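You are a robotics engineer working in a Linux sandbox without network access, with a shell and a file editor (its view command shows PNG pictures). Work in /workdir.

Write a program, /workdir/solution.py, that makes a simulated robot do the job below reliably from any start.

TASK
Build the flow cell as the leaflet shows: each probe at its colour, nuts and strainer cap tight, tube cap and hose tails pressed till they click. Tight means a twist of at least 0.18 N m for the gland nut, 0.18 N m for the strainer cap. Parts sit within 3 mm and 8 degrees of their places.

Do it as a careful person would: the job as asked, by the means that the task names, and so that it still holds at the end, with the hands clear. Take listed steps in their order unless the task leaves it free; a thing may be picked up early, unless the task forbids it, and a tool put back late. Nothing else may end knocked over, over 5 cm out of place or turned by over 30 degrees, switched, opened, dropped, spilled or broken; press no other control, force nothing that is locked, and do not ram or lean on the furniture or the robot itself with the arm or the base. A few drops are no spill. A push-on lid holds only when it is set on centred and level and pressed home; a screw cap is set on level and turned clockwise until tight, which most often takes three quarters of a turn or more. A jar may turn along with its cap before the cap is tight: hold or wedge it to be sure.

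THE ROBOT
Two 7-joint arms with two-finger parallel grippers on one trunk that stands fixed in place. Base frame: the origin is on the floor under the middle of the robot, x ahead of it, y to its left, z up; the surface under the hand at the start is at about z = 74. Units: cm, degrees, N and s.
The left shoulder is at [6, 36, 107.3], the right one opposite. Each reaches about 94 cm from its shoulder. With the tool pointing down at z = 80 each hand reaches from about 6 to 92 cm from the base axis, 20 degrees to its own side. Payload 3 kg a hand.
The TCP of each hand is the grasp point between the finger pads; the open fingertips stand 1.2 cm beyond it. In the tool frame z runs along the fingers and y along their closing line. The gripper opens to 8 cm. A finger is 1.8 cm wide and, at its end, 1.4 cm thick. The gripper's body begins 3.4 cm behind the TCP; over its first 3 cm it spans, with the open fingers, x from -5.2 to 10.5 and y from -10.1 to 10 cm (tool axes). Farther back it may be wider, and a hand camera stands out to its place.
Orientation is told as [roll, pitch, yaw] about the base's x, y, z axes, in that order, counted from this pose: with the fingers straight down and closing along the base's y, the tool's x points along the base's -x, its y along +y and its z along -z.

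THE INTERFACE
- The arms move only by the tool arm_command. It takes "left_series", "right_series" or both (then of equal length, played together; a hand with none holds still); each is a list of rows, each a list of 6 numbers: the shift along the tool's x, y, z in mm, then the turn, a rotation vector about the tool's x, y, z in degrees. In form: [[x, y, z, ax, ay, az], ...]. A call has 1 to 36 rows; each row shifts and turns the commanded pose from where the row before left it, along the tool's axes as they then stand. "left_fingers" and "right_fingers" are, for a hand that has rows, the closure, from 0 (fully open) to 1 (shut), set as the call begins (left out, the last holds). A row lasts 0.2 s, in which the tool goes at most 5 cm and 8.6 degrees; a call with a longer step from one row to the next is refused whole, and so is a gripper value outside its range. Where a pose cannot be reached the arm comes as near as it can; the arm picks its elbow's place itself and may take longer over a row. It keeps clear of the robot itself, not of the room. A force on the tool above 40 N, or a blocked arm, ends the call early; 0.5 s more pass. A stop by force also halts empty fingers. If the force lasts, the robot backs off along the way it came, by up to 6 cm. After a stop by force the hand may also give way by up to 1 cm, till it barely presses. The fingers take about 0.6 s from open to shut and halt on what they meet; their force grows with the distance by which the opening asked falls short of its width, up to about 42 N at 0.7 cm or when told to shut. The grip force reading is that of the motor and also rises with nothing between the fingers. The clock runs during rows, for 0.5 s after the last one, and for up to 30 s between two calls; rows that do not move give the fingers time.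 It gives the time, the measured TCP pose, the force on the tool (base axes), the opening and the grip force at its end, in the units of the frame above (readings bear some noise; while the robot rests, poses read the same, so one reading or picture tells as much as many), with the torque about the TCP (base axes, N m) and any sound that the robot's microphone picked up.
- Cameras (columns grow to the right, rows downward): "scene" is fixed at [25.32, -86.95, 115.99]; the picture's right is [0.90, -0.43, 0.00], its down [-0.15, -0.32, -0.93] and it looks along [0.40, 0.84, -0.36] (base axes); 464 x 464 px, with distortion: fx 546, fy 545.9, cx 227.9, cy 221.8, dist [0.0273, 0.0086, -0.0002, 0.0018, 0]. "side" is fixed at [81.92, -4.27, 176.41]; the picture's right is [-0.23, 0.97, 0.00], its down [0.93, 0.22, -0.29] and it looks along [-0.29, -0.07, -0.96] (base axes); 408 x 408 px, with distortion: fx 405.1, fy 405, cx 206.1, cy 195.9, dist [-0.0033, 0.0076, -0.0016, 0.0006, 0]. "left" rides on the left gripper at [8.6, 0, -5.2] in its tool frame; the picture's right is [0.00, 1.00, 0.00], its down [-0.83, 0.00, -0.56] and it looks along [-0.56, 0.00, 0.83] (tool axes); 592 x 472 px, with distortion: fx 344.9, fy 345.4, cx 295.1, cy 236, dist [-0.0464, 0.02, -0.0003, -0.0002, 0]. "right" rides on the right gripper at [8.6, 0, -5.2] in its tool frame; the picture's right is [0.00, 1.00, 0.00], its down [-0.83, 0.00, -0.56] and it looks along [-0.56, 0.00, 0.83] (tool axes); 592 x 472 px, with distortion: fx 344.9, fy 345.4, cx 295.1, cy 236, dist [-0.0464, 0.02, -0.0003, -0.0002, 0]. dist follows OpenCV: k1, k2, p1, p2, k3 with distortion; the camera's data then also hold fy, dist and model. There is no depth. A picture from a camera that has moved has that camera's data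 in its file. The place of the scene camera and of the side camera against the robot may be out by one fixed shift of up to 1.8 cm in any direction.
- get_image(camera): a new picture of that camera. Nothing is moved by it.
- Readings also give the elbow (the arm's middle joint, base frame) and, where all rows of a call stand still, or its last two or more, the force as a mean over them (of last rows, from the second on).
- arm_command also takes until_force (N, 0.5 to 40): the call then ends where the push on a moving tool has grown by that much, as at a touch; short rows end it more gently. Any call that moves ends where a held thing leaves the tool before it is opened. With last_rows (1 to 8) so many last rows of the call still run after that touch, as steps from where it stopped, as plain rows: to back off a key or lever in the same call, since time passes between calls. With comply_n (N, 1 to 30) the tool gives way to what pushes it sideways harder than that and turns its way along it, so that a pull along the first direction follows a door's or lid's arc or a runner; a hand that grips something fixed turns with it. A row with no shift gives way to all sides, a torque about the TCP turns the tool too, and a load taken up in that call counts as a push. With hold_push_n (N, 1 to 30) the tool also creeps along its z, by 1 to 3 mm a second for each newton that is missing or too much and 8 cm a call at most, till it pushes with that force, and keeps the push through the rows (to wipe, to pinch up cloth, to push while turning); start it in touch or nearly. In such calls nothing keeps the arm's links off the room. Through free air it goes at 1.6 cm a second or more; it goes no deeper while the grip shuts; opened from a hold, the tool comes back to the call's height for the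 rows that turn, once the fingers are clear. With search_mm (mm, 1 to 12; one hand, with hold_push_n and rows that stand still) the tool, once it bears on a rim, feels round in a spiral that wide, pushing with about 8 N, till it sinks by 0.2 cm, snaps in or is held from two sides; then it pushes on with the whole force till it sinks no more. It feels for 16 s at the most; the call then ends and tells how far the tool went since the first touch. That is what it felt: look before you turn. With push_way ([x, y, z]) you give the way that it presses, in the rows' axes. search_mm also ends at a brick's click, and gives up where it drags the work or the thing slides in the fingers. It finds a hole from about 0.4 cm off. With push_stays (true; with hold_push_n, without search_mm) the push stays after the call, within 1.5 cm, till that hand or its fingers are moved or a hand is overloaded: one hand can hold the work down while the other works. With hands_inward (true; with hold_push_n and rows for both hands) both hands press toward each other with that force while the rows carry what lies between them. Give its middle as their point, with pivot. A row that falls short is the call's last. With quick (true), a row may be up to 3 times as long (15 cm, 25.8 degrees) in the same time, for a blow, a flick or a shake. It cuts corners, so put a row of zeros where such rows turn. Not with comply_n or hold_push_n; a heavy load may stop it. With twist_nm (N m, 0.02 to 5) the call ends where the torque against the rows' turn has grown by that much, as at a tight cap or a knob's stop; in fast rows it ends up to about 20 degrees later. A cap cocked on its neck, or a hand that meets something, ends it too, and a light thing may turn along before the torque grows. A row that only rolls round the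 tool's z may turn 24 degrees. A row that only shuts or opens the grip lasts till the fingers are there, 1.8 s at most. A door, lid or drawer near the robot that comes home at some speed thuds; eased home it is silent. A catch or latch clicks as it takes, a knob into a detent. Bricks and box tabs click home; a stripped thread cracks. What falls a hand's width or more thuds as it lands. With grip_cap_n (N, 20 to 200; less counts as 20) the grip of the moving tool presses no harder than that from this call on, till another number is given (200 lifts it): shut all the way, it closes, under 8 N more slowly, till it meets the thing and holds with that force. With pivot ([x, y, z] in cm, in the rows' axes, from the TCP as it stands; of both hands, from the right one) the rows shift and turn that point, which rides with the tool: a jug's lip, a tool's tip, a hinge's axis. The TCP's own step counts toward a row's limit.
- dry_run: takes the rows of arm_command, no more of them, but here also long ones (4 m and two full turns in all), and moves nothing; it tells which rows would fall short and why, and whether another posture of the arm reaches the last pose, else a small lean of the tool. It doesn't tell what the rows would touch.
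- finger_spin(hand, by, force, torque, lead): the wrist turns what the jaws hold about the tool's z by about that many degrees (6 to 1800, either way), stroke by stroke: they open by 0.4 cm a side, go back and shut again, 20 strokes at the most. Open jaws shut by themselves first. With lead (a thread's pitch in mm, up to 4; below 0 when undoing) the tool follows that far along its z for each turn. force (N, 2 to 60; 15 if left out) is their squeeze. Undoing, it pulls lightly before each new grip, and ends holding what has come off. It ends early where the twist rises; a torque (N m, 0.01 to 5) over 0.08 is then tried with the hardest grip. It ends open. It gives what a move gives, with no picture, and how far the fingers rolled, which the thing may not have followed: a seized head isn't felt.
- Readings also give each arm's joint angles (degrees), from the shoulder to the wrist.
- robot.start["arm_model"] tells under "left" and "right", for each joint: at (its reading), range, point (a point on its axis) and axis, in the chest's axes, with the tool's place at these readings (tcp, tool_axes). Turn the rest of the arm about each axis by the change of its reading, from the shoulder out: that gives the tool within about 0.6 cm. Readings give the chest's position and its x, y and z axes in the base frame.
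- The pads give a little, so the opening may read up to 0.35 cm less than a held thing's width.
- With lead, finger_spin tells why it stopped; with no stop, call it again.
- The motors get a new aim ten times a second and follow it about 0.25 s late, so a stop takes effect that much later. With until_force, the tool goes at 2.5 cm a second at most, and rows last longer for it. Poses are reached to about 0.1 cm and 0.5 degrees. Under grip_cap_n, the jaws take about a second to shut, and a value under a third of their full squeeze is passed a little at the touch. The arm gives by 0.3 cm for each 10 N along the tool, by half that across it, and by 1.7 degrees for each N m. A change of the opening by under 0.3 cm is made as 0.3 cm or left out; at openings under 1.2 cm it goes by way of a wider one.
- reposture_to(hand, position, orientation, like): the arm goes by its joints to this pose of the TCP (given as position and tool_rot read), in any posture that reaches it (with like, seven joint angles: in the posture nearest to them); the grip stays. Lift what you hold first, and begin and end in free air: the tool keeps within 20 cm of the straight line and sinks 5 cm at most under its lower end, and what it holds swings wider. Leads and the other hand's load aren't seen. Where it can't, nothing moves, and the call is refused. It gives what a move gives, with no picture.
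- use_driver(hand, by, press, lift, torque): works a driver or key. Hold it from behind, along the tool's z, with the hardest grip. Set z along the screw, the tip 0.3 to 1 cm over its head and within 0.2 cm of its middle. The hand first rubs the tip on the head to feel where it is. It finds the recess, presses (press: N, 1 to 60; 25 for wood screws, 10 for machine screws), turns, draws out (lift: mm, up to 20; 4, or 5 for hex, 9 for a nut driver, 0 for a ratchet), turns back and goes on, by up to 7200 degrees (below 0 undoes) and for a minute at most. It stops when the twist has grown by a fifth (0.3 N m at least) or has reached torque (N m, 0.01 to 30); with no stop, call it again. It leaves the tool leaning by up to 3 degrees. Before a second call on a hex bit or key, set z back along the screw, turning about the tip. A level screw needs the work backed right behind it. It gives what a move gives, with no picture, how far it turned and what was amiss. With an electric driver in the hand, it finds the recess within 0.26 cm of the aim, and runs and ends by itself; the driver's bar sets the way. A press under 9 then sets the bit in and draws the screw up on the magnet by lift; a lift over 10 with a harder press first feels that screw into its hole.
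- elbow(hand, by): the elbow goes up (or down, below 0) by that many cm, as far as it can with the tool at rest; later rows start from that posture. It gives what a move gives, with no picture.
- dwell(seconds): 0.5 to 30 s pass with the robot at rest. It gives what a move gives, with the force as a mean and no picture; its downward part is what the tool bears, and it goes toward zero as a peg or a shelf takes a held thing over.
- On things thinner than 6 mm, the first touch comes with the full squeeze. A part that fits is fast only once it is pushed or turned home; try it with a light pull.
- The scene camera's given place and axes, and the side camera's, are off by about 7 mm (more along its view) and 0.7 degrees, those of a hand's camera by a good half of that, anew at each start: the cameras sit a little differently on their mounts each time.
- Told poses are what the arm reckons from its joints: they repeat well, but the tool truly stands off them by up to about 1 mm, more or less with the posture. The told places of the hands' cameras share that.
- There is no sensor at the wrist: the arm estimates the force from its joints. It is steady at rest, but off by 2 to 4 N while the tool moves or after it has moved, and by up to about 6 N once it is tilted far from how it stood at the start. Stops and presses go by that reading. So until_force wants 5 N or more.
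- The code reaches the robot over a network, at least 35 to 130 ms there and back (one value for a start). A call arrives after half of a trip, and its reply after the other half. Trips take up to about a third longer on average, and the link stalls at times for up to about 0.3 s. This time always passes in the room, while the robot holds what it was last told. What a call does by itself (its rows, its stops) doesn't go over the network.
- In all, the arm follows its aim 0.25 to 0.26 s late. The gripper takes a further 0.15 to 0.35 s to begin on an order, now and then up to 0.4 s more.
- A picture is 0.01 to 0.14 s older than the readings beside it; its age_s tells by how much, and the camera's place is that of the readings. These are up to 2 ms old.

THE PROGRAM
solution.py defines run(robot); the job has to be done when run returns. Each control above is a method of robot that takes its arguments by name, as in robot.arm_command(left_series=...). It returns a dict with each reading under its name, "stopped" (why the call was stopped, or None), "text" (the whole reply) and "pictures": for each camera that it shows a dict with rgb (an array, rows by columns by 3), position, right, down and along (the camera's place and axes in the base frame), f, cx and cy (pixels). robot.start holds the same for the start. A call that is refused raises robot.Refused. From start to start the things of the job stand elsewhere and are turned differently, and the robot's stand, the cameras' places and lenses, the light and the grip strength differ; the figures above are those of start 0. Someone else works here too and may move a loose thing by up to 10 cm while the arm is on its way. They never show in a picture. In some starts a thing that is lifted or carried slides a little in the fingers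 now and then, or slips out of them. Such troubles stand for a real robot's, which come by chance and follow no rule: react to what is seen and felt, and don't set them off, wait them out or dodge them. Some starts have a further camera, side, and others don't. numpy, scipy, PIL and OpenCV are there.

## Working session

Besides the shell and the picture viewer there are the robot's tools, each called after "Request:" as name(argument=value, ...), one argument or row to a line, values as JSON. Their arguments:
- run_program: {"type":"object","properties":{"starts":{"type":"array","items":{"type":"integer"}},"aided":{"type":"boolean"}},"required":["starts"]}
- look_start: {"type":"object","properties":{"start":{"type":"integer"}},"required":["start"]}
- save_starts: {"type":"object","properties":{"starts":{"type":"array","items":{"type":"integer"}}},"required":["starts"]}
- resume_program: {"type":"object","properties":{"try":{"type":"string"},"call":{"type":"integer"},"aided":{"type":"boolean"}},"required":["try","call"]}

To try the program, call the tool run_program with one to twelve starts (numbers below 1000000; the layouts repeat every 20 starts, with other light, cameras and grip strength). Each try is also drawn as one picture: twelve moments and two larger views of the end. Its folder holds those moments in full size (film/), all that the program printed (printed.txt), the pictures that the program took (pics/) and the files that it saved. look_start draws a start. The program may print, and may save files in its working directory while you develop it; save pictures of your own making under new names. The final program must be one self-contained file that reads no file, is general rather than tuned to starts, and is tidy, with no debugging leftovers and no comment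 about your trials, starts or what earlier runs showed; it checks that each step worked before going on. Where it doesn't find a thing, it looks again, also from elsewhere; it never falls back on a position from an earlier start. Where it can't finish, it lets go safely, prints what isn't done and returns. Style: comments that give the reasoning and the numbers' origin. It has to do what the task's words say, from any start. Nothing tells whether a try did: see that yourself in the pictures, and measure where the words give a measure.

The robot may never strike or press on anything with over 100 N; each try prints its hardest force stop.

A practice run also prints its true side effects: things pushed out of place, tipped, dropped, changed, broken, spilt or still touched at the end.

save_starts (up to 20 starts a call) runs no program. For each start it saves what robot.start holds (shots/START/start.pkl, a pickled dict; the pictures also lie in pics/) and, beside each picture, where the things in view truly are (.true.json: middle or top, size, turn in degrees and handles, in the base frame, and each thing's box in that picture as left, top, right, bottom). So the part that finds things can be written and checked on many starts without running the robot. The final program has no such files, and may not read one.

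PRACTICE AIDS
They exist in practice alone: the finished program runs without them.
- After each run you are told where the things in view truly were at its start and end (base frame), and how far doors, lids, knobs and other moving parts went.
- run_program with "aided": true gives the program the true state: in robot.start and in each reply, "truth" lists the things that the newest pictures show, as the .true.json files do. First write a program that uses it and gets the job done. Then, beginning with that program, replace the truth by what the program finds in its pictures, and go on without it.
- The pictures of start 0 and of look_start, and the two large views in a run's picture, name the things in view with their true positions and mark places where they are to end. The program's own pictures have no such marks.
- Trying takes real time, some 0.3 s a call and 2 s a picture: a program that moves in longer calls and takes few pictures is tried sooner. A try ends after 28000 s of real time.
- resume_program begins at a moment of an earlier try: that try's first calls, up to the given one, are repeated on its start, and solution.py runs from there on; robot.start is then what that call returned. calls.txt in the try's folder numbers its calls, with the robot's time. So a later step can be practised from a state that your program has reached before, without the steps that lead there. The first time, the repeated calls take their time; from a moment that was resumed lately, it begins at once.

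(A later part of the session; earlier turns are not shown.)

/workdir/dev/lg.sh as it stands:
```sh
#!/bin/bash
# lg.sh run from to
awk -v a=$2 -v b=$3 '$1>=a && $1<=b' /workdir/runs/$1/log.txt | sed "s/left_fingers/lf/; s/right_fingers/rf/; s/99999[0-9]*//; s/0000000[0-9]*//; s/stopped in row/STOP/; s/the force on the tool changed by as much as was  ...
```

```bash
cd /workdir; for s in 74 75 76 77; do echo == $s; cat runs/013_start$s/log.txt | cut -c1-150; done
```

```text
== 74
home [63.1 57.  98. ] [0. 0.] [-10.  16. -11. 112.   4.  53. -23.] 2
home [ 63.  -57.   98.1] [-0. -0.] [ -8.  16. -13. 112.   5.  52. -23.] 6
near [ 56.  -11.2 103.7] [ 90. -67.] [   9.    5.    2.  130.   80.   67. -131.] 10
take [55.9 -1.9 99.8] [ 90. -67.] [  15.   13.    7.  125.   88.   58. -133.] 11
seat [60.5 -7.9 88.8] [23. 24.] [ 39.  38. -15.  88.  10.  78.  -2.] 16
tray [ 47.1 -40.3  89.8] [100.  24.] [ 25.  -4. -27. 153. -48.  35. -61.] 18
seat [ 60.4 -20.5  88.8] [172.  12.] [  35.   17.  -18.  132.   -1.   21. -153.] 21
back [ 62.9 -57.1  98.1] [-0. -0.] [ 28.  24. -52. 111.  24.  56. -36.] 26
REPOST [ 63. -57.  98.] [-0.  0.] [-20.  16.  -0. 112.   0.  53. -20.] 29
tray [ 52.3 -17.1  88.7] [-39.  48.] [ -2.  26.  12. 114.  30.  76.  34.] 32
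give [56.  -0.  98.9] [ 90. -58.] [ -24.   21.   54.  124.   70.   36. -122.] 38
back [ 63.  -56.8  98. ] [ 0. -0.] [-38.  16.  19. 112.  -7.  52. -16.] 43
near [ 56.  -10.1 105.4] [ 90. -57.] [ -17.    2.   32.  129.   70.   59. -120.] 46
take [ 56.   -1.6 100. ] [ 90. -57.] [ -13.   14.   40.  124.   73.   44. -122.] 48
seat [ 50.5 -19.9  89.6] [ 20. -24.] [ 10.   4.   6. 156. -16.  -4.  13.] 52
back [ 63.  -56.9  98. ] [-0. -0.] [-26.  16.   6. 112.  -2.  52. -19.] 55
tray [ 72.6 -47.2  89.6] [50. 24.] [-11.  42.   8.  81. -26.  74. -42.] 57
give [56.   0.1 98.9] [ 90. -66.] [ -44.   48.   78.  127.   50.   20. -118.] 61
back [ 63.1 -56.9  98. ] [-0.  0.] [-54.  19.  36. 112. -14.  54. -11.] 66
REPOST [ 63. -57.  98.] [-0. -0.] [-20.  16.  -0. 112.   0.  52. -20.] 70
near [ 56.  -10.5 104.9] [ 90. -61.] [  -1.    2.   14.  129.   74.   61. -124.] 74
take [56.  -1.8 99.9] [ 90. -61.] [   6.   12.   19.  124.   81.   50. -127.] 75
seat [69.1 11.  88.5] [116.  -0.] [ 38.  59.  -2.  54.   2.  67. -80.] 78
tray [ 48.2 -12.1  88.7] [-5. 12.] [ 52.  12. -24. 132.  16.  48.  21.] 82
seat [56.5 -1.1 89.5] [-24. -12.] [ 67.  26. -32. 118.   5.  34.  59.] 83
back [ 63.1 -56.9  98. ] [0. 0.] [ 18.  20. -41. 111.  16.  54. -31.] 87
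REPOST [ 63. -57.  98.] [-0.  0.] [-20.  16.  -0. 112.   0.  53. -20.] 91
tray [ 60.2 -49.9  88.7] [-105.   48.] [-25.  25.  -2. 117.  55.  65.  42.] 94
give [55.7  0.  98.8] [ 90. -48.] [  -9.   15.   40.  124.   62.   36. -112.] 101
back [ 63. -57.  98.] [-0. -0.] [-28.  16.   9. 112.  -3.  52. -18.] 104
near [ 55.7  -9.9 105.6] [ 90. -56.] [  -7.    1.   22.  129.   70.   58. -119.] 108
take [55.8 -1.6 99.9] [ 90. -56.] [  -0.   12.   27.  125.   75.   45. -122.] 109
seat [63.3  6.8 88.5] [ 35. -12.] [42. 37. -6. 98.  4. 34. -1.] 112
back [ 63.  -56.9  98.1] [ 0. -0.] [  3.  17. -25. 112.   9.  53. -26.] 116
tray [ 48.  -36.1  89.6] [31. 12.] [ 16.   1. -15. 145.  -9.  44. -22.] 118
give [55.8  0.1 98.8] [ 90. -53.] [  29.   12.   -1.  123.   77.   46. -121.] 121
back [ 63.  -56.9  98.1] [ 0. -0.] [  8.  18. -30. 112.  12.  53. -28.] 125
near [ 55.8  -9.6 106. ] [ 90. -54.] [  30.    0.  -14.  128.   67.   57. -117.] 128
take [55.8 -1.6 99.9] [ 90. -54.] [  34.   10.   -9.  124.   77.   50. -121.] 130
seat [63.3  6.1 88.5] [-143.  -12.] [  43.   49.  -10.   70.    8.   73. -184.] 134
tray [ 66.7 -23.4  88.7] [129.  24.] [  63.   35.  -49.  120.    6.   28. -112.] 137
seat [66.2  9.2 88.2] [-57.  -1.] [ 70.  65. -56.  69.  52.  71.  73.] 142
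back [ 63. -57.  98.] [ 1. -0.] [ 39.  34. -67. 110.  36.  61. -44.] 146
== 75
home [63. 57. 98.] [0. 0.] [-12.  16.  -9. 112.   3.  53. -23.] 2
home [ 63. -57.  98.] [0. 0.] [-10.  16. -11. 112.   4.  53. -23.] 5
near [ 56.    9.2 106.8] [-90. -50.] [  11.   -0.    6.  127.   62.   55. -111.] 9
take [ 56.    1.6 100.4] [-90. -50.] [  16.   10.   11.  124.   69.   44. -115.] 10
seat [50.9  7.2 88.7] [156. -12.] [  20.   19.   13.  121.   -3.   52. -170.] 14
tray [57.8 43.7 88.7] [-130.   48.] [  35.   15.  -41.  138. -100.   24.  -38.] 18
seat [72.9 14.2 89.2] [-36. -24.] [ 24.  32.  -5. 108.  29.  19. -42.] 24
back [63.  57.1 97.9] [ 0. -0.] [ 13.  19. -36. 111.  14.  54. -30.] 26
REPOST [62.9 57.  97.9] [0. 0.] [-20.  16.  -1. 112.   0.  53. -20.] 29
tray [64.5 44.3 89.9] [-108.    0.] [ -24.   21.   16.  118.   -9.   41. -110.] 32
give [55.9 -0.1 99. ] [-90. -55.] [ -20.   19.   51.  124.   68.   36. -119.] 35
back [63. 57. 98.] [-0. -0.] [-35.  16.  16. 112.  -5.  53. -17.] 39
near [ 55.9   9.  106.9] [-90. -49.] [ -11.   -1.   29.  127.   62.   55. -111.] 42
take [ 56.    1.5 100.3] [-90. -49.] [  -9.   12.   38.  124.   64.   40. -112.] 44
seat [73.  17.9 88.8] [-147.  -12.] [  -1.   44.   19.   83.   -4.   64. -132.] 46
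back [63.  56.9 98. ] [-0. -0.] [ -9.  16. -12. 112.   4.  52. -23.] 51
tray [68.8 13.2 88.8] [104.  48.] [ 10.  31.   5. 110.  74.  41.  57.] 55
give [56.  -0.1 99.1] [-90. -55.] [  -7.   15.   36.  123.   73.   41. -121.] 62
back [63.1 57.  98.1] [ 0. -0.] [-22.  16.   2. 112.  -1.  52. -20.] 65
near [ 55.9  11.3 103.3] [-90. -69.] [  -5.    6.   15.  130.   81.   67. -133.] 70
take [56.   1.9 99.7] [-90. -69.] [  -2.   15.   25.  125.   88.   56. -135.] 71
seat [68.4  4.3 88.7] [ 13. -24.] [ 53.  36. -27. 106.  -5.  23.  51.] 76
tray [58.1 26.8 88.8] [-88.  48.] [ 34.  25. -11. 117. -42.  68. -39.] 80
seat [59.  13.2 88.7] [-51.  -0.] [ 25.  20.  -1. 122.   0.  38. -28.] 83
back [63.  57.1 98.1] [-0. -0.] [  2.  17. -23. 112.   9.  53. -26.] 86
tray [65.  40.8 88.8] [117.  48.] [  1.  24. -16. 120.  76.  56.  46.] 89
give [55.9  0.1 99. ] [-90. -57.] [  10.   13.   17.  123.   79.   46. -124.] 96
back [63.  57.1 98.1] [-0. -0.] [ -8.  16. -13. 112.   4.  52. -23.] 100
near [ 56.   10.6 104.9] [-90. -61.] [  11.    2.    2.  129.   75.   62. -125.] 105
take [ 56.    1.9 100.1] [-90. -61.] [  16.   11.    8.  125.   83.   52. -128.] 106
seat [ 64.6 -12.   88.9] [-56. -24.] [ 47.  41.  -8.  94.  28.  24. -38.] 109
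back [62.9 57.  98.2] [-0. -0.] [ 23.  22. -47. 111.  20.  55. -34.] 113
REPOST [63.  57.1 98.1] [-0.  0.] [-20.  16.  -0. 112.   0.  53. -20.] 116
tray [65.3 37.6 89.6] [-98.  24.] [ -6.  22.   9. 118. -40.  45. -66.] 120
give [56.2 -0.1 99. ] [-90. -61.] [ -25.   22.   56.  124.   73.   37. -126.] 123
back [63.  57.  97.9] [ 0. -0.] [-38.  16.  19. 112.  -6.  53. -16.] 127
near [ 56.2  10.7 104.3] [-90. -64.] [ -19.    4.   32.  129.   76.   62. -127.] 131
take [56.2  1.7 99.9] [-90. -64.] [ -16.   16.   41.  125.   80.   48. -130.] 132
seat [ 47.3 -19.4  88.9] [-56. -24.] [ 47.  31.   6. 113.  -6.  12.   1.] 135
tray [60.4 23.  89.3] [69.  0.] [ 40.  19. -27. 125.  14.  39.  72.] 139
seat [52.4  9.5 88.7] [-122.  -24.] [  12.   16.   13.  127.   30.   44. -121.] 145
back [63.  57.  97.9] [0. 0.] [ -4.  16. -17. 112.   6.  53. -24.] 148
== 76
home [63.  56.9 98. ] [-0.  0.] [-12.  16.  -9. 112.   3.  53. -22.] 2
home [ 63. -57.  98.] [ 0. -0.] [-12.  16.  -9. 112.   3.  52. -23.] 5
near [ 55.9 -10.7 104.1] [ 90. -65.] [   6.    4.    6.  130.   78.   65. -128.] 8
take [56.  -1.8 99.8] [ 90. -65.] [  12.   13.   11.  125.   86.   55. -131.] 10
seat [72.6 -7.9 88.6] [-152.    0.] [  19.   43.    5.   83.   -4.   54. -183.] 14
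tray [ 61.7 -50.4  88.6] [-54.  12.] [ 27.  33. -47. 112.  36.  60.  14.] 21
seat [47.1 20.7 88.7] [133.  12.] [ 64.  40.  -9.  87.  -7.  56. -72.] 26
back [ 63.  -57.1  98. ] [ 0. -0.] [ 22.  22. -46. 111.  20.  55. -33.] 30
REPOST [ 62.9 -57.   98. ] [-0.  0.] [-20.  16.  -0. 112.   0.  53. -20.] 33
tray [ 70.9 -39.6  89.5] [-39.   0.] [ -2.  30.  -1. 104.   1.  46.  35.] 35
give [55.9 -0.  99.2] [ 90. -54.] [ -26.   21.   58.  124.   63.   33. -115.] 40
back [ 63.1 -56.8  98. ] [ 0. -0.] [-40.  17.  22. 112.  -8.  53. -15.] 44
near [ 55.9  -8.8 107. ] [ 90. -49.] [ -16.   -1.   34.  127.   62.   55. -111.] 48
take [ 55.9  -1.5 100.5] [ 90. -49.] [ -14.   12.   43.  125.   63.   39. -112.] 50
seat [59.1  1.4 89.9] [ 14. -24.] [ 42.  24.  -8. 121. -24.  14.  44.] 53
back [ 63.1 -57.   98. ] [ 0. -0.] [ -8.  16. -12. 112.   5.  52. -24.] 57
tray [ 50.8 -37.8  88.7] [12. 24.] [  4.  12.  -5. 130.  -4.  61. -10.] 59
give [56.   0.  99.1] [ 90. -56.] [   7.   13.   21.  123.   76.   44. -122.] 63
back [ 63.1 -56.8  98. ] [ 0. -0.] [-11.  16. -10. 112.   4.  52. -23.] 67
near [ 55.9  -8.7 107.4] [ 90. -46.] [  12.   -1.    6.  126.   58.   54. -107.] 72
take [ 55.9  -1.5 100.4] [ 90. -46.] [  17.   10.   11.  124.   65.   43. -111.] 73
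seat [63.7 10.2 89. ] [ 13. -24.] [ 61.  41. -24.  99.   8.  22.  26.] 77
tray [ 50.6 -32.5  88.7] [-46.  48.] [ 23.  25. -32. 120.  38.  86.  15.] 80
seat [67.8 -0.4 88.9] [-23. -24.] [ 65.  43. -37. 100.   6.  32.  58.] 84
back [ 63.1 -56.7  97.9] [ 0. -0.] [ 15.  19. -37. 112.  15.  53. -30.] 88
REPOST [ 63. -57.  98.] [0. 0.] [-20.  16.  -1. 112.   0.  53. -20.] 91
tray [ 59.2 -42.8  89.3] [-41.  24.] [-12.  23.   0. 113.  13.  66.  22.] 93
give [56.2  0.  99. ] [ 90. -62.] [ -16.   18.   44.  124.   79.   42. -129.] 98
back [ 63.  -56.9  98. ] [ 0. -0.] [-27.  16.   8. 112.  -2.  52. -19.] 103
near [ 56.1 -11.  103.9] [ 90. -66.] [  -9.    5.   21.  130.   78.   64. -129.] 108
take [56.1 -1.8 99.8] [ 90. -66.] [  -7.   14.   31.  125.   84.   51. -131.] 109
seat [ 64.6 -14.6  88.8] [-143.  -24.] [   4.   42.   24.   86.  -20.   80. -184.] 113
back [ 63.  -57.   98.1] [-0. -0.] [-11.  16. -10. 112.   3.  52. -22.] 120
tray [ 61.9 -29.   88.7] [-4. 12.] [ 10.  23.  -3. 114.   4.  55.   8.] 122
give [56.1  0.1 99. ] [ 90. -51.] [  -5.   15.   35.  123.   67.   38. -115.] 126
back [ 63.  -56.9  98. ] [-0. -0.] [-21.  15.   0. 112.   0.  52. -20.] 130
near [ 56.1  -8.2 107.6] [ 90. -44.] [   4.   -1.   16.  125.   56.   53. -105.] 134
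take [ 56.2  -1.4 100.4] [ 90. -44.] [   8.   10.   21.  123.   60.   41. -108.] 136
seat [ 53.6 -13.8  88.7] [-148.   12.] [   3.   12.   21.  141.   -7.   17. -183.] 140
tray [ 50.2 -13.9  88.5] [ 5. -0.] [ 28.   9.  -2. 139.   0.  32.  22.] 146
seat [70.5  0.5 88.5] [-39.   0.] [34. 46. -6. 77.  6. 57. 66.] 149
back [ 63.  -57.   98.1] [-0. -0.] [ -6.  16. -15. 112.   5.  53. -24.] 153
== 77
home [63.  57.  97.9] [0. 0.] [-11.  16. -10. 112.   4.  53. -23.] 2
home [ 62.9 -57.1  98. ] [0. 0.] [-12.  16.  -9. 112.   3.  53. -23.] 4
near [ 55.9  10.8 104.1] [-90. -64.] [   7.    4.    5.  130.   78.   64. -128.] 8
take [56.   1.7 99.8] [-90. -64.] [  13.   12.   10.  125.   86.   55. -131.] 9
seat [ 61.3 -11.3  88.7] [-65. -12.] [ 48.  39. -10.  93.  18.  39. -37.] 12
tray [66.7 33.3 88.7] [-50.  48.] [ 35.  52. -32.  78.  -7.  91. -43.] 16
seat [51.2 -7.1 88.7] [-40.  24.] [ 59.  42. -20.  84.  14.  81.  -5.] 19
back [63.  57.1 97.9] [-0. -0.] [ 22.  22. -46. 111.  20.  55. -34.] 23
REPOST [63.  57.  98.1] [ 0. -0.] [-20.  16.  -0. 112.  -0.  52. -20.] 27
tray [51.7 40.4 88.5] [-39.   0.] [-14.   4.   9. 145.  -1.  30. -44.] 28
give [55.8  0.  99.1] [-90. -44.] [  -0.   13.   32.  123.   58.   37. -106.] 32
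back [63.  56.9 98. ] [-0.  0.] [-19.  16.  -1. 112.   0.  53. -20.] 37
near [ 55.8  10.  105.8] [-90. -56.] [   2.    1.   13.  129.   69.   59. -119.] 41
take [ 55.8   1.7 100.3] [-90. -56.] [   8.   11.   18.  125.   76.   48. -122.] 42
seat [ 49.  -20.4  89.3] [-106.   -0.] [ 49.  40.   5.  87.  -4.  53. -51.] 45
back [62.9 57.  97.9] [0. 0.] [  9.  18. -32. 112.  12.  54. -28.] 50
tray [54.  42.5 88.8] [62. 48.] [  8.  29. -30. 112.  41.  88.  19.] 53
give [55.8 -0.1 99.1] [-90. -70.] [  26.   15.   -3.  124.   94.   60. -135.] 59
back [62.9 57.  97.9] [-0.  0.] [  8.  18. -31. 112.  12.  54. -28.] 63
near [ 55.8   9.2 106.8] [-90. -50.] [  32.   -0.  -14.  127.   62.   56. -111.] 67
take [ 55.7   1.6 100.4] [-90. -50.] [  35.   10.   -9.  124.   72.   48. -116.] 68
seat [49.5 -2.5 89. ] [-10. -24.] [ 85.  23. -41. 134.   2.   9.  37.] 72
tray [53.5 11.7 89.2] [-126.  -24.] [  23.   16.   -2.  125.   32.   50. -128.] 77
seat [63.6 15.9 88.8] [91. 24.] [ 45.  28. -32. 115.  55.  48.  67.] 84
back [62.8 57.  98. ] [-0. -0.] [ 18.  20. -41. 112.  16.  54. -31.] 87
REPOST [63. 57. 98.] [-0.  0.] [-19.  16.  -1. 112.   0.  53. -21.] 90
tray [71.5 40.6 89. ] [66. -0.] [  1.  31.  -6. 103.   4.  46.  60.] 92
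give [56.  -0.1 98.8] [-90. -52.] [ -25.   22.   58.  124.   60.   31. -113.] 98
back [63.1 56.8 98.2] [ 0. -0.] [-40.  16.  21. 112.  -7.  52. -15.] 103
near [ 56.1  11.2 103.1] [-90. -69.] [ -22.    7.   33.  130.   79.   64. -132.] 107
take [56.1  1.8 99.6] [-90. -69.] [ -18.   18.   42.  125.   84.   50. -134.] 108
seat [67.6 14.9 88.6] [-93. -24.] [ -0.  31.  16. 108.  24.  40. -97.] 110
back [63.  57.  98.1] [ 0. -0.] [ -5.  16. -16. 112.   6.  52. -24.] 113
tray [55.2 46.5 88.4] [64. -1.] [  8.  11. -20. 137.   6.  32.  48.] 116
give [56.1 -0.  98.8] [-90. -56.] [  13.   13.   15.  123.   79.   46. -124.] 121
back [63.  57.1 98.1] [ 0. -0.] [ -6.  16. -15. 112.   5.  52. -23.] 125
near [ 56.1   9.8 105.6] [-90. -55.] [  15.    1.    1.  128.   69.   58. -119.] 128
take [56.1  1.6 99.9] [-90. -55.] [  20.   11.    6.  124.   78.   48. -122.] 130
seat [ 67.9 -19.8  88.5] [-71. -24.] [ 47.  57. -10.  64.  30.  42. -48.] 132
tray [72.3 44.9 88.6] [-152.    0.] [   6.   34.  -15.   99.   11.   48. -166.] 137
seat [ 57.4 -13.   88.5] [-14. -24.] [ 79.  42. -36. 105.  22.  22.  20.] 142
back [63.1 57.  98. ] [-0. -0.] [ 29.  25. -54. 111.  25.  56. -36.] 146
REPOST [63.  57.1 98. ] [-0.  0.] [-19.  16.  -1. 112.   0.  53. -21.] 149
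```

```bash
cd /workdir; grep -n "tighten" runs/011_start69/log.txt | head; n=$(grep -m1 ">> tighten" runs/011_start69/log.txt | awk '{print $1}'); dev/lg.sh 011_start69 $n $((n+22)) 170; echo ...;  dev/lg.sh 011_start69 $((n+200)) $((n+212)) 170; echo ...;  dev/lg.sh 011_start69 $((n+500)) $((n+510)) 170; echo; n=$(grep -m1 ">> tighten" runs/011_start65/log.txt | awk '{print $1}'); dev/lg.sh 011_start65 $n $((n+32)) 170
```

```text
292: 176  285.4 >> tighten the nut at probe port 1
1235:1115 1276.0 !! tighten only 33% of the block's edges are where they were
 176 285.4 look left [53.27 3.89 88.14]
 176 285.4 = refit_block [57.9 7.65 0. ] fit[ 0.01 -0.04 -0.02] sh0.77
 176 285.4 = find_in_port <nut [53.32 3.6 79.27] ax[-0.02 0.03 1. ] sh0.61>
 176 285.4 >> tighten the nut at probe port 1
 177 286.7 l 3 {lf: 0.4624} [53.31 3.74 86.13] [ -0.2 -0.2 -60.1] F [ 1. -0.1 0.9] T 0.0 g 4.41 0.1 
 178 286.7 look left [53.2 3.71 86.18]
 178 286.7 = refit_block [57.88 7.63 0. ] fit[-0.02 0.01 0.02] sh0.81
 179 288.0 l 3 [53.35 3.75 84.21] [ -0.2 0.2 -60. ] F [0.1 0. 1.1] T 0.1 g 4.41 0.1 
 180 289.5 l 5 {uf: 10} [53.4 3.76 82.36] [ -0.2 0.2 -60. ] F [-0.2 -0.7 1.6] T -0.05 g 4.41 0.0 
 180 289.5 = lower 0.00
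 181 291.2 l 1 {cap: 200, lf: 1.0} [53.37 3.74 82.36] [ -0.2 0.2 -60.1] F [-1.1 -1.5 1.2] T -0.05 g 3.11 42.2 
 182 291.9 l 1 {twist_nm: 0.5} [53.37 3.74 82.36] [ -0.1 0.2 -69.9] F [ 0.2 -0.5 2. ] T 0.03 g 3.11 42.3 
 183 293.1 l 1 {lf: 0.4624} [53.37 3.74 82.36] [ -0.1 0.2 -69.9] F [ 0.5 -0.3 1.9] T 0.04 g 4.32 0.1 
 184 293.8 l 1 [53.38 3.77 82.35] [ -0.2 0.2 -60.1] F [ 0.7 -1.6 1.6] T 0.06 g 4.32 0.0 
 185 294.9 l 2 [53.38 3.76 82.35] [ -0.2 0.2 -60.3] F [ 0.7 -1.6 1.4] T 0.07 g 4.32 0.1 
 186 296.3 l 1 {cap: 200, lf: 1.0} [53.36 3.76 82.34] [ -0.1 0.2 -59.7] F [-0.3 -2.7 1.6] T 0.1 g 3.04 42.3 
 187 297.1 l 1 {twist_nm: 0.5} [53.36 3.76 82.34] [ -0.1 0.2 -69.8] F [ 1.3 -1.7 2.4] T 0.08 g 3.04 41.5 
 188 298.0 l 1 {lf: 0.4624} [53.37 3.76 82.34] [ -0.1 0.2 -69.8] F [ 1.7 -1.6 2.3] T 0.09 g 4.34 0.0 
 189 298.8 l 1 [53.38 3.79 82.33] [ -0.2 0.2 -59.7] F [ 0.8 -0.7 2.1] T 0.08 g 4.34 0.0 
 190 299.7 l 2 [53.38 3.77 82.34] [ -0.1 0.2 -59.9] F [ 0.7 -0.8 2.2] T 0.07 g 4.34 0.1 
 191 300.8 l 1 {cap: 200, lf: 1.0} [53.36 3.76 82.33] [ -0.1 0.2 -59.9] F [-0.4 -1.2 1.6] T 0.12 g 3.09 41.7 
 192 301.6 l 1 {twist_nm: 0.5} [53.36 3.76 82.33] [ -0.1 0.2 -69.9] F [ 0.4 -1.4 0.9] T -0.02 g 3.09 41.9 
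 193 302.8 l 1 {lf: 0.4624} [53.36 3.76 82.33] [ -0.1 0.2 -69.8] F [ 0.5 -1.2 0.9] T -0.02 g 4.29 0.0 
 194 303.5 l 1 [53.37 3.78 82.33] [ -0.1 0.2 -59.9] F [1.2 0. 0.2] T -0.07 g 4.29 0.0 
 195 304.4 l 2 [53.38 3.77 82.33] [ -0.1 0.2 -60.1] F [ 1.2 -0.2 0.2] T -0.07 g 4.29 0.0 
 196 306.1 l 1 {cap: 200, lf: 1.0} [53.36 3.75 82.33] [ -0.1 0.2 -60.1] F [ 1.4 -0.4 0.3] T -0.06 g 3.11 42.3 
 197 306.8 l 1 {twist_nm: 0.5} [53.36 3.76 82.33] [ -0.1 0.2 -70. ] F [ 0.7 -1.6 1.2] T -0.09 g 3.11 41.7 
 198 307.8 l 1 {lf: 0.4624} [53.36 3.76 82.33] [ -0.1 0.2 -70. ] F [ 0.8 -1.7 1.2] T -0.07 g 4.32 0.0 
...
 376 487.3 l 1 {cap: 200, lf: 1.0} [53.36 3.73 82.33] [ 0. 0.1 -60.1] F [-0.1 -2.2 0.9] T 0.01 g 3.09 41.9 
 377 488.0 l 1 {twist_nm: 0.5} [53.36 3.73 82.33] [ 0. 0.1 -70.1] F [ 1.3 -1.3 1.1] T -0.1 g 3.09 41.6 
 378 489.0 l 1 {lf: 0.4624} [53.36 3.73 82.33] [ 0. 0.1 -70.1] F [ 1.4 -1.3 1.1] T -0.07 g 4.29 0.0 
 379 489.7 l 1 [53.37 3.75 82.32] [ -0.1 0.1 -59.7] F [ 1.2 -1. 1.7] T -0.04 g 4.29 0.0 
 380 490.7 l 2 [53.37 3.73 82.33] [ 0. 0.1 -59.9] F [ 1.3 -1.1 1.5] T -0.04 g 4.29 0.1 
 381 492.5 l 1 {cap: 200, lf: 1.0} [53.35 3.73 82.33] [ 0. 0. -59.8] F [ 0.8 -1.1 1.7] T 0.0 g 3.03 42.1 
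 382 493.3 l 1 {twist_nm: 0.5} [53.36 3.74 82.32] [ 0. 0. -69.9] F [ 1. -1.5 0.7] T -0.06 g 3.03 41.8 
 383 494.4 l 1 {lf: 0.4624} [53.36 3.74 82.32] [ 0. 0. -69.9] F [ 0.9 -1.6 0.7] T -0.03 g 4.33 0.1 
 384 495.2 l 1 [53.37 3.78 82.31] [ 0. 0. -59.9] F [ 0.8 -1.8 -0.3] T -0.01 g 4.33 0.0 
 385 496.1 l 2 [53.37 3.76 82.31] [ 0. 0. -60.1] F [ 0.5 -1.3 -0.4] T -0.01 g 4.33 0.0 
 386 497.8 l 1 {cap: 200, lf: 1.0} [53.35 3.75 82.31] [ 0. 0. -60.] F [ 0.2 -1.5 -0.2] T -0.02 g 3.07 42.2 
 387 498.5 l 1 {twist_nm: 0.5} [53.36 3.75 82.31] [ 0. 0. -69.9] F [ 1.6 -1.5 0.3] T -0.14 g 3.07 41.7 
 388 499.9 l 1 {lf: 0.4624} [53.35 3.75 82.31] [ 0. 0. -69.9] F [ 1.6 -1.5 0.1] T -0.12 g 4.26 0.0 
...
 676 791.6 l 1 {cap: 200, lf: 1.0} [53.31 3.67 82.25] [ -0.1 0.3 -59.8] F [-1.3 -1.8 2.6] T 0.01 g 3.09 42.2 
 677 792.3 l 1 {twist_nm: 0.5} [53.31 3.68 82.24] [ -0.1 -0.1 -70. ] F [-0.3 -2. 2.5] T 0.06 g 3.09 41.6 
 678 793.5 l 1 {lf: 0.4624} [53.38 3.76 82.25] [ -0.1 -0.1 -70. ] F [1.5 0. 2.5] T 0.05 g 4.29 0.1 
 679 794.2 l 1 [53.39 3.8 82.23] [ -0.2 -0.1 -59.6] F [0.7 0.2 1.3] T 0.04 g 4.29 0.1 
 680 795.1 l 2 [53.38 3.78 82.24] [ -0.2 -0.1 -59.8] F [0.3 0.4 1.5] T 0.01 g 4.29 0.1 
 681 796.3 l 1 {cap: 200, lf: 1.0} [53.31 3.71 82.24] [ -0.3 0. -59.9] F [-2.2 -0.5 1.9] T 0.02 g 3.03 42.0 
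 682 797.1 l 1 {twist_nm: 0.5} [53.31 3.71 82.24] [ -0.2 0.1 -69.9] F [-0.8 -2.3 3.1] T 0.07 g 3.03 42.2 
 683 798.2 l 1 {lf: 0.4624} [53.38 3.76 82.24] [ -0.2 0.1 -69.9] F [ 2.1 -1.1 1.3] T 0.11 g 4.33 0.1 
 684 799.0 l 1 [53.37 3.78 82.24] [ 0.3 0.1 -59.8] F [ 2.3 -1.1 0.6] T -0.02 g 4.33 0.0 
 685 799.9 l 2 [53.38 3.78 82.24] [ 0.3 0.1 -60. ] F [ 2.2 -1. 0.6] T -0.01 g 4.33 0.0 
 686 801.4 l 1 {cap: 200, lf: 1.0} [53.32 3.67 82.24] [ 0.2 0.1 -60.1] F [-0.2 -1.5 1. ] T -0.07 g 3.07 41.7 

 179 303.9 look left [51.23 -6.88 88.18]
 179 303.9 = refit_block [56.93 -4.58 0. ] fit[-0.02 0.01 -0.02] sh0.73
 179 303.9 = find_in_port <nut [51.36 -7.05 79.3 ] ax[-0.01 0.03 1. ] sh0.59>
 179 303.9 >> tighten the nut at probe port 1
 180 305.0 l 1 [51.28 -6.88 88.41] [ -0.1 -0.2 -59.6] F [-1.2 1.9 -1.7] T -0.05 g 4.45 0.0 
 181 308.8 l 15 {lf: 0.4624} [51.46 -6.91 88.36] [ 0. 0.2 60.3] F [-1.6 0. 0.7] T -0.01 g 4.45 0.1 
 182 310.0 l 3 {lf: 0.4624} [51.51 -6.93 86.13] [ 0. 0.2 60. ] F [-0.8 1.9 2. ] T 0.04 g 4.45 0.0 
 183 310.0 look left [51.43 -6.93 86.23]
 183 310.0 = refit_block [56.95 -4.62 0. ] fit[-0. -0.05 0. ] sh0.90
 184 311.3 l 3 [51.4 -7.03 84.2 ] [ 0. 0.2 60. ] F [-0.4 0.5 2.2] T -0.07 g 4.45 0.1 
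 185 312.9 l 5 {uf: 10} [51.43 -7.06 82.31] [ 0. 0.2 60. ] F [-0.5 0.9 1.7] T -0.05 g 4.45 0.0 
 185 312.9 = lower 0.00
 186 314.6 l 1 {cap: 200, lf: 1.0} [51.41 -7.05 82.32] [ 0. 0.2 60. ] F [-2.2 1.7 1.1] T -0.08 g 3.04 42.8 
 187 317.8 l 13 {twist_nm: 0.5} [51.45 -7.07 82.22] [ 0. 0.3 129.8] F [-0.8 2. 1.3] T -0.07 g 3.04 42.9 
 188 318.8 l 1 {lf: 0.4624} [51.46 -7.08 82.23] [ 0. 0.3 129.8] F [-0.6 1.7 1.2] T -0.1 g 4.34 0.1 
 189 322.0 l 13 [51.48 -7.04 82.22] [-0.1 0.3 60.3] F [-1. 0.9 -0.4] T -0.07 g 4.34 0.1 
 190 323.0 l 2 [51.42 -6.99 82.34] [-0.2 0.3 59.8] F [-1. 0.7 -0.7] T -0.13 g 4.34 0.1 
 191 324.8 l 1 {cap: 200, lf: 1.0} [51.45 -7.01 82.33] [-0.1 0.2 59.8] F [-1.5 0.7 -0.4] T -0.11 g 3.08 42.9 
 192 328.0 l 13 {twist_nm: 0.5} [51.45 -7.04 82.23] [ 0. 0.1 129.6] F [-0.6 2.3 2.4] T -0.18 g 3.06 42.8 
 193 329.2 l 1 {lf: 0.4624} [51.42 -7.03 82.12] [ 0. 0.1 129.6] F [-0.3 0.8 0.9] T -0.08 g 4.27 0.1 
 194 332.4 l 13 [51.45 -7.02 82.19] [ 0. -0.1 60.3] F [-0.8 -0.5 1.3] T 0.03 g 4.27 0.1 
 195 333.4 l 2 [51.43 -7.03 82.17] [ 0. -0.1 59.8] F [-0.7 0. 1.1] T -0.06 g 4.27 0.0 
 196 335.1 l 1 {cap: 200, lf: 1.0} [51.41 -7.01 82.17] [ 0. -0.1 59.8] F [-1.9 0.5 1.1] T -0.08 g 3.1 43.0 
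 197 341.4 l 25 {twist_nm: 0.5} [51.44 -7.04 82.07] [ 0.1 0.3 129.9] F [ 0.4 -0.6 0.8] T -0.15 g 3.1 43.5 
 198 343.1 l 1 {lf: 0.4624} [51.37 -7.11 82.16] [ 0.1 0.3 129.9] F [-0.4 -0.4 0.6] T -0.03 g 4.3 0.1 
 199 346.3 l 13 [51.4 -7.1 82.22] [-0.2 0. 60.2] F [-0.2 0.3 0.7] T -0.16 g 4.3 0.0 
 200 347.3 l 2 [51.42 -7.09 82.31] [-0.2 -0.1 59.7] F [-0.5 0.4 0.3] T -0.11 g 4.3 0.0 
 201 349.0 l 1 {cap: 200, lf: 1.0} [51.38 -7.08 82.3 ] [-0.1 -0.1 59.7] F [-1.8 1. 0.5] T -0.09 g 3.02 43.1 
 202 353.8 l 25 {twist_nm: 0.5} [51.44 -7.02 82.23] [ 0.1 -0.1 -169.5] F [ 0.4 1.6 -0.1] T -0.27 g 3.02 43.0 STOP 21 the torque grew by the amount asked; the commanded po
 203 354.8 l 1 {lf: 0.4624} [51.43 -7.05 82.24] [ 0.1 -0.1 -168.7] F [-0.4 0.8 -0.1] T -0.05 g 4.32 0.1 
 204 357.5 l 10 [51.46 -7.01 82.2 ] [-0.1 0.1 60.8] F [-0.4 0.9 -0.5] T -0.09 g 4.32 0.2 
 205 358.5 l 2 [51.45 -6.97 82.15] [-0.1 0.1 60.9] F [ 0.2 0.9 -0.3] T 0.0 g 4.32 0.2 
 206 360.2 l 1 {cap: 200, lf: 1.0} [51.45 -6.97 82.19] [-0.2 0.1 61. ] F [-0.6 0.2 1.2] T -0.11 g 3.08 42.8 
 207 361.1 l 25 {twist_nm: 0.5} [51.47 -6.95 82.19] [-0.1 0. 55.1] F [0.3 3.4 0.4] T -0.42 g 3.1 42.9 STOP 2 the torque grew by the amount asked; the commanded pose is no
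 208 362.3 l 1 {lf: 0.4624} [51.43 -7.01 82.2 ] [-0.1 0. 55.7] F [-0.6 1.8 0.5] T -0.09 g 4.28 0.0 
 209 363.9 l 5 [51.41 -6.97 87.21] [-0.2 0. 55.7] F [-0.1 0. -0.1] T -0.15 g 4.28 0.0 
 210 363.9 look left [51.32 -6.96 87.32]
 210 363.9 = refit_block [56.96 -4.62 0. ] fit[ 0. -0. -0.] sh0.90
 210 363.9 = find_in_port <nut [51.41 -6.94 78.83] ax[-0.02 -0.03 1. ] sh0.55>
 210 363.9 >> fetch [2.1 left [61.41 30.07 77.2 ] [-30. 0.] gap4.4] the nut at probe port 2
 211 365.0 l 1 [51.4 -6.94 88.35] [-0.1 0. 55.7] F [ 0.1 0.3 -0.1] T -0.23 g 4.28 0.1 
```

```bash
cd /workdir; awk '$1>176 && $1<1116' runs/011_start69/log.txt | grep "twist_nm" | awk 'NR%6==0' | sed "s/{'twist_nm': 0.5}//; s/  */ /g" | cut -c1-130; dev/lg.sh 011_start69 1100 1125 170
```

```text
 207 316.6 l 1 [53.37 3.74 82.43] [ -0.1 0.2 -70.1] F [ 0.9 -1.9 0.3] T -0.01 g 3.08 41.8 
 237 346.6 l 1 [53.37 3.72 82.38] [ 0. 0.1 -70. ] F [ 1. -0.2 0.1] T 0.07 g 3.08 41.6 
 267 376.9 l 1 [53.36 3.74 82.42] [ -0.1 0.2 -70. ] F [0.9 0. 0.8] T -0.09 g 3.07 42.0 
 297 407.5 l 1 [53.38 3.75 82.38] [ 0. 0.2 -69.9] F [ 2. -1. 0.] T -0.02 g 3.07 42.0 
 327 438.2 l 1 [53.39 3.72 82.35] [ 0. 0.2 -70.1] F [ 0.2 -0.7 1.6] T 0.06 g 3.07 41.5 
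 357 469.2 l 1 [53.38 3.75 82.34] [ 0. 0.3 -70. ] F [ 1.4 -1.5 0.8] T 0.02 g 3.08 41.5 
 387 498.5 l 1 [53.36 3.75 82.31] [ 0. 0. -69.9] F [ 1.6 -1.5 0.3] T -0.14 g 3.07 41.7 
 417 529.7 l 1 [53.36 3.75 82.32] [ 0. 0. -69.9] F [ 1. -1.2 0. ] T 0.04 g 3.07 41.8 
 447 560.4 l 1 [53.36 3.71 82.26] [ -0.1 0.1 -70.1] F [-1. 0.4 1.4] T 0.16 g 3.08 42.3 
 477 590.9 l 1 [53.37 3.74 82.26] [ -0.1 0. -70.1] F [ 1.9 -0.8 1.5] T -0.03 g 3.08 42.2 
 507 621.9 l 1 [53.33 3.75 82.25] [ -0.1 0. -70.2] F [ 1.8 -0.7 0.7] T 0.08 g 3.08 42.1 
 537 652.8 l 1 [53.36 3.7 82.27] [ -0.1 0.2 -70. ] F [-1.6 -0.7 1. ] T 0.09 g 3.08 41.9 
 567 682.7 l 1 [53.36 3.7 82.24] [ -0.2 0.2 -69.9] F [-1.7 -2.8 1.5] T 0.04 g 3.08 41.5 
 597 713.2 l 1 [53.36 3.71 82.29] [ -0.2 0.3 -70. ] F [-1.6 -1.4 2.3] T -0.01 g 3.08 41.7 
 627 743.2 l 1 [53.36 3.7 82.27] [ -0.2 0.3 -69.9] F [-1.5 -2.6 1.3] T -0.12 g 3.08 42.0 
 657 772.4 l 1 [53.32 3.71 82.26] [ -0.1 0.2 -69.8] F [-0.2 -2.4 2.5] T -0.05 g 3.07 42.1 
 687 802.1 l 1 [53.32 3.67 82.23] [ 0.2 0.2 -69.9] F [-1.7 -0.9 0.6] T -0.16 g 3.07 41.7 
 717 832.2 l 1 [53.27 3.61 82.27] [ 0. 0.4 -69.9] F [-2.4 -2.5 1.9] T 0.0 g 3.06 42.0 
 747 865.6 l 1 [53.18 3.54 82.19] [ -0.1 0.1 -68.5] F [0.2 0.7 2.9] T 0.09 g 3.02 41.8 stopped in row 1 (left hand): the torque gr
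 777 899.4 l 1 [53.11 3.42 82.23] [ -0.2 -0.2 -69.1] F [-0.5 0.1 2. ] T 0.05 g 3.03 39.4 stopped in row 1 (left hand): the torque 
 807 932.8 l 1 [53.02 3.42 82.22] [ -0.2 -0.1 -69.5] F [-4.6 -7.8 1.8] T 0.3 g 3.03 42.2 
 837 964.3 l 1 [52.94 3.33 82.2 ] [ -0.2 0.1 -69.4] F [ 0.5 -0.5 1.7] T -0.03 g 3.03 42.2 stopped in row 1 (left hand): the torque
 867 996.8 l 1 [52.92 3.23 82.21] [ -0.5 0. -69.6] F [-10.4 -9.4 2.3] T 0.18 g 3.03 42.1 
 897 1030.9 l 1 [52.87 3.19 82.19] [ -0.7 -0.3 -69.6] F [-11.8 -11. 2.5] T 0.15 g 3.03 39.4 
 927 1064.8 l 1 [52.8 3.25 82.18] [ -0.5 0.1 -69.5] F [-11.8 -11.1 0.7] T 0.29 g 3.03 41.9 
 957 1098.7 l 1 [52.81 3.19 82.13] [ -0.7 0.1 -69.5] F [-12.9 -11.5 0.5] T 0.33 g 3.03 39.7 
 987 1132.2 l 1 [52.72 3.18 82.14] [ -0.4 -0.1 -69.6] F [-14.2 -11.1 1.2] T 0.39 g 3.03 42.6 
1017 1165.5 l 1 [52.75 3.16 82.13] [ -0.5 0.2 -69.7] F [-14.8 -12.5 1.1] T 0.29 g 3.03 39.7 
1047 1198.6 l 1 [52.77 3.19 82.16] [ -0.7 -0.1 -69.4] F [-12. -11.3 2. ] T 0.3 g 3.03 41.7 
1077 1232.3 l 1 [52.78 3.14 82.17] [ -0.3 0.1 -69.6] F [-11.3 -11.1 -0.7] T 0.3 g 3.03 39.7 
1107 1266.1 l 1 [52.77 3.18 82.17] [ -0.6 -0.1 -69.7] F [-13.4 -12.5 1.5] T 0.29 g 3.04 39.6 
1100 1258.1 l 2 [53.17 3.72 82.2 ] [ -0.4 0.3 -60.2] F [-5. -0.3 1.8] T -0.06 g 4.39 2.9 
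1101 1259.7 l 1 {cap: 200, lf: 1.0} [52.64 3.35 82.18] [ -0.5 0.1 -60.4] F [-15.2 -7.1 1.5] T 0.09 g 3.09 41.6 
1102 1260.5 l 1 {twist_nm: 0.5} [52.75 3.18 82.18] [ -0.4 -0.1 -69.5] F [-11.1 -11.8 0.5] T 0.33 g 3.03 40.4 
1103 1262.0 l 1 {lf: 0.4624} [52.74 3.17 82.18] [ -0.3 -0.1 -69.6] F [ 1. -0.1 0.4] T 0.04 g 4.33 0.2 
1104 1262.8 l 1 [53.14 3.71 82.23] [ 0. 0.1 -60.9] F [-4.3 -2.8 0.1] T -0.13 g 4.39 3.0 
1105 1263.7 l 2 [53.14 3.71 82.22] [ -0.2 0.2 -60. ] F [-4.9 0. 2. ] T -0.11 g 4.39 3.1 
1106 1265.4 l 1 {cap: 200, lf: 1.0} [52.66 3.34 82.16] [ -0.6 0.3 -60.6] F [-15.5 -6.6 2.1] T 0.01 g 3.09 41.6 
1107 1266.1 l 1 {twist_nm: 0.5} [52.77 3.18 82.17] [ -0.6 -0.1 -69.7] F [-13.4 -12.5 1.5] T 0.29 g 3.04 39.6 
1108 1267.9 l 1 {lf: 0.4624} [52.77 3.18 82.17] [ -0.6 -0.1 -69.7] F [ 1.2 -0.2 1.5] T -0.04 g 4.33 0.1 
1109 1268.7 l 1 [53.19 3.65 82.19] [ -0.3 0.1 -60.9] F [-5.3 -1.9 1.5] T -0.04 g 4.39 3.4 
1110 1269.6 l 2 [53.16 3.67 82.19] [ -0.5 0.2 -60. ] F [-4.8 -2. 1.3] T -0.04 g 4.39 2.8 
1111 1271.7 l 1 {cap: 200, lf: 1.0} [52.71 3.35 82.14] [ -0.7 0.4 -60.4] F [-16.1 -5. 3.5] T -0.08 g 3.09 42.6 
1112 1272.4 l 1 {twist_nm: 0.5} [52.79 3.23 82.16] [ -0.6 -0.1 -69.7] F [-12.8 -10. 0.1] T 0.17 g 3.04 40.0 
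1113 1274.4 l 1 {lf: 0.4624} [52.79 3.23 82.16] [ -0.5 -0.1 -69.7] F [0.6 0. 0. ] T -0.06 g 4.33 0.1 
1114 1276.0 l 5 [53.38 3.77 87.25] [ -0.1 0. -69.7] F [ 1.2 0.1 -0.1] T -0.14 g 4.33 0.0 
1115 1276.0 look left [53.27 3.73 87.31]
1115 1276.0 = refit_block [57.69 7.56 0. ] fit[-0.17 0.13 -0.35] sh0.33
1115 1276.0 !! tighten only 33% of the blocks edges are where they were
1116 1276.8 l 1 [53.37 3.77 88.46] [ -0.1 0. -69.7] F [ 1.7 -1. 1.7] T -0.04 g 4.33 0.0 
1117 1279.9 l 13 [ 54.27 54.12 100.9 ] [-0.1 0. -0.2] F [ 0.3 -0.9 -0.1] T -0.02 g 4.33 0.1 
```

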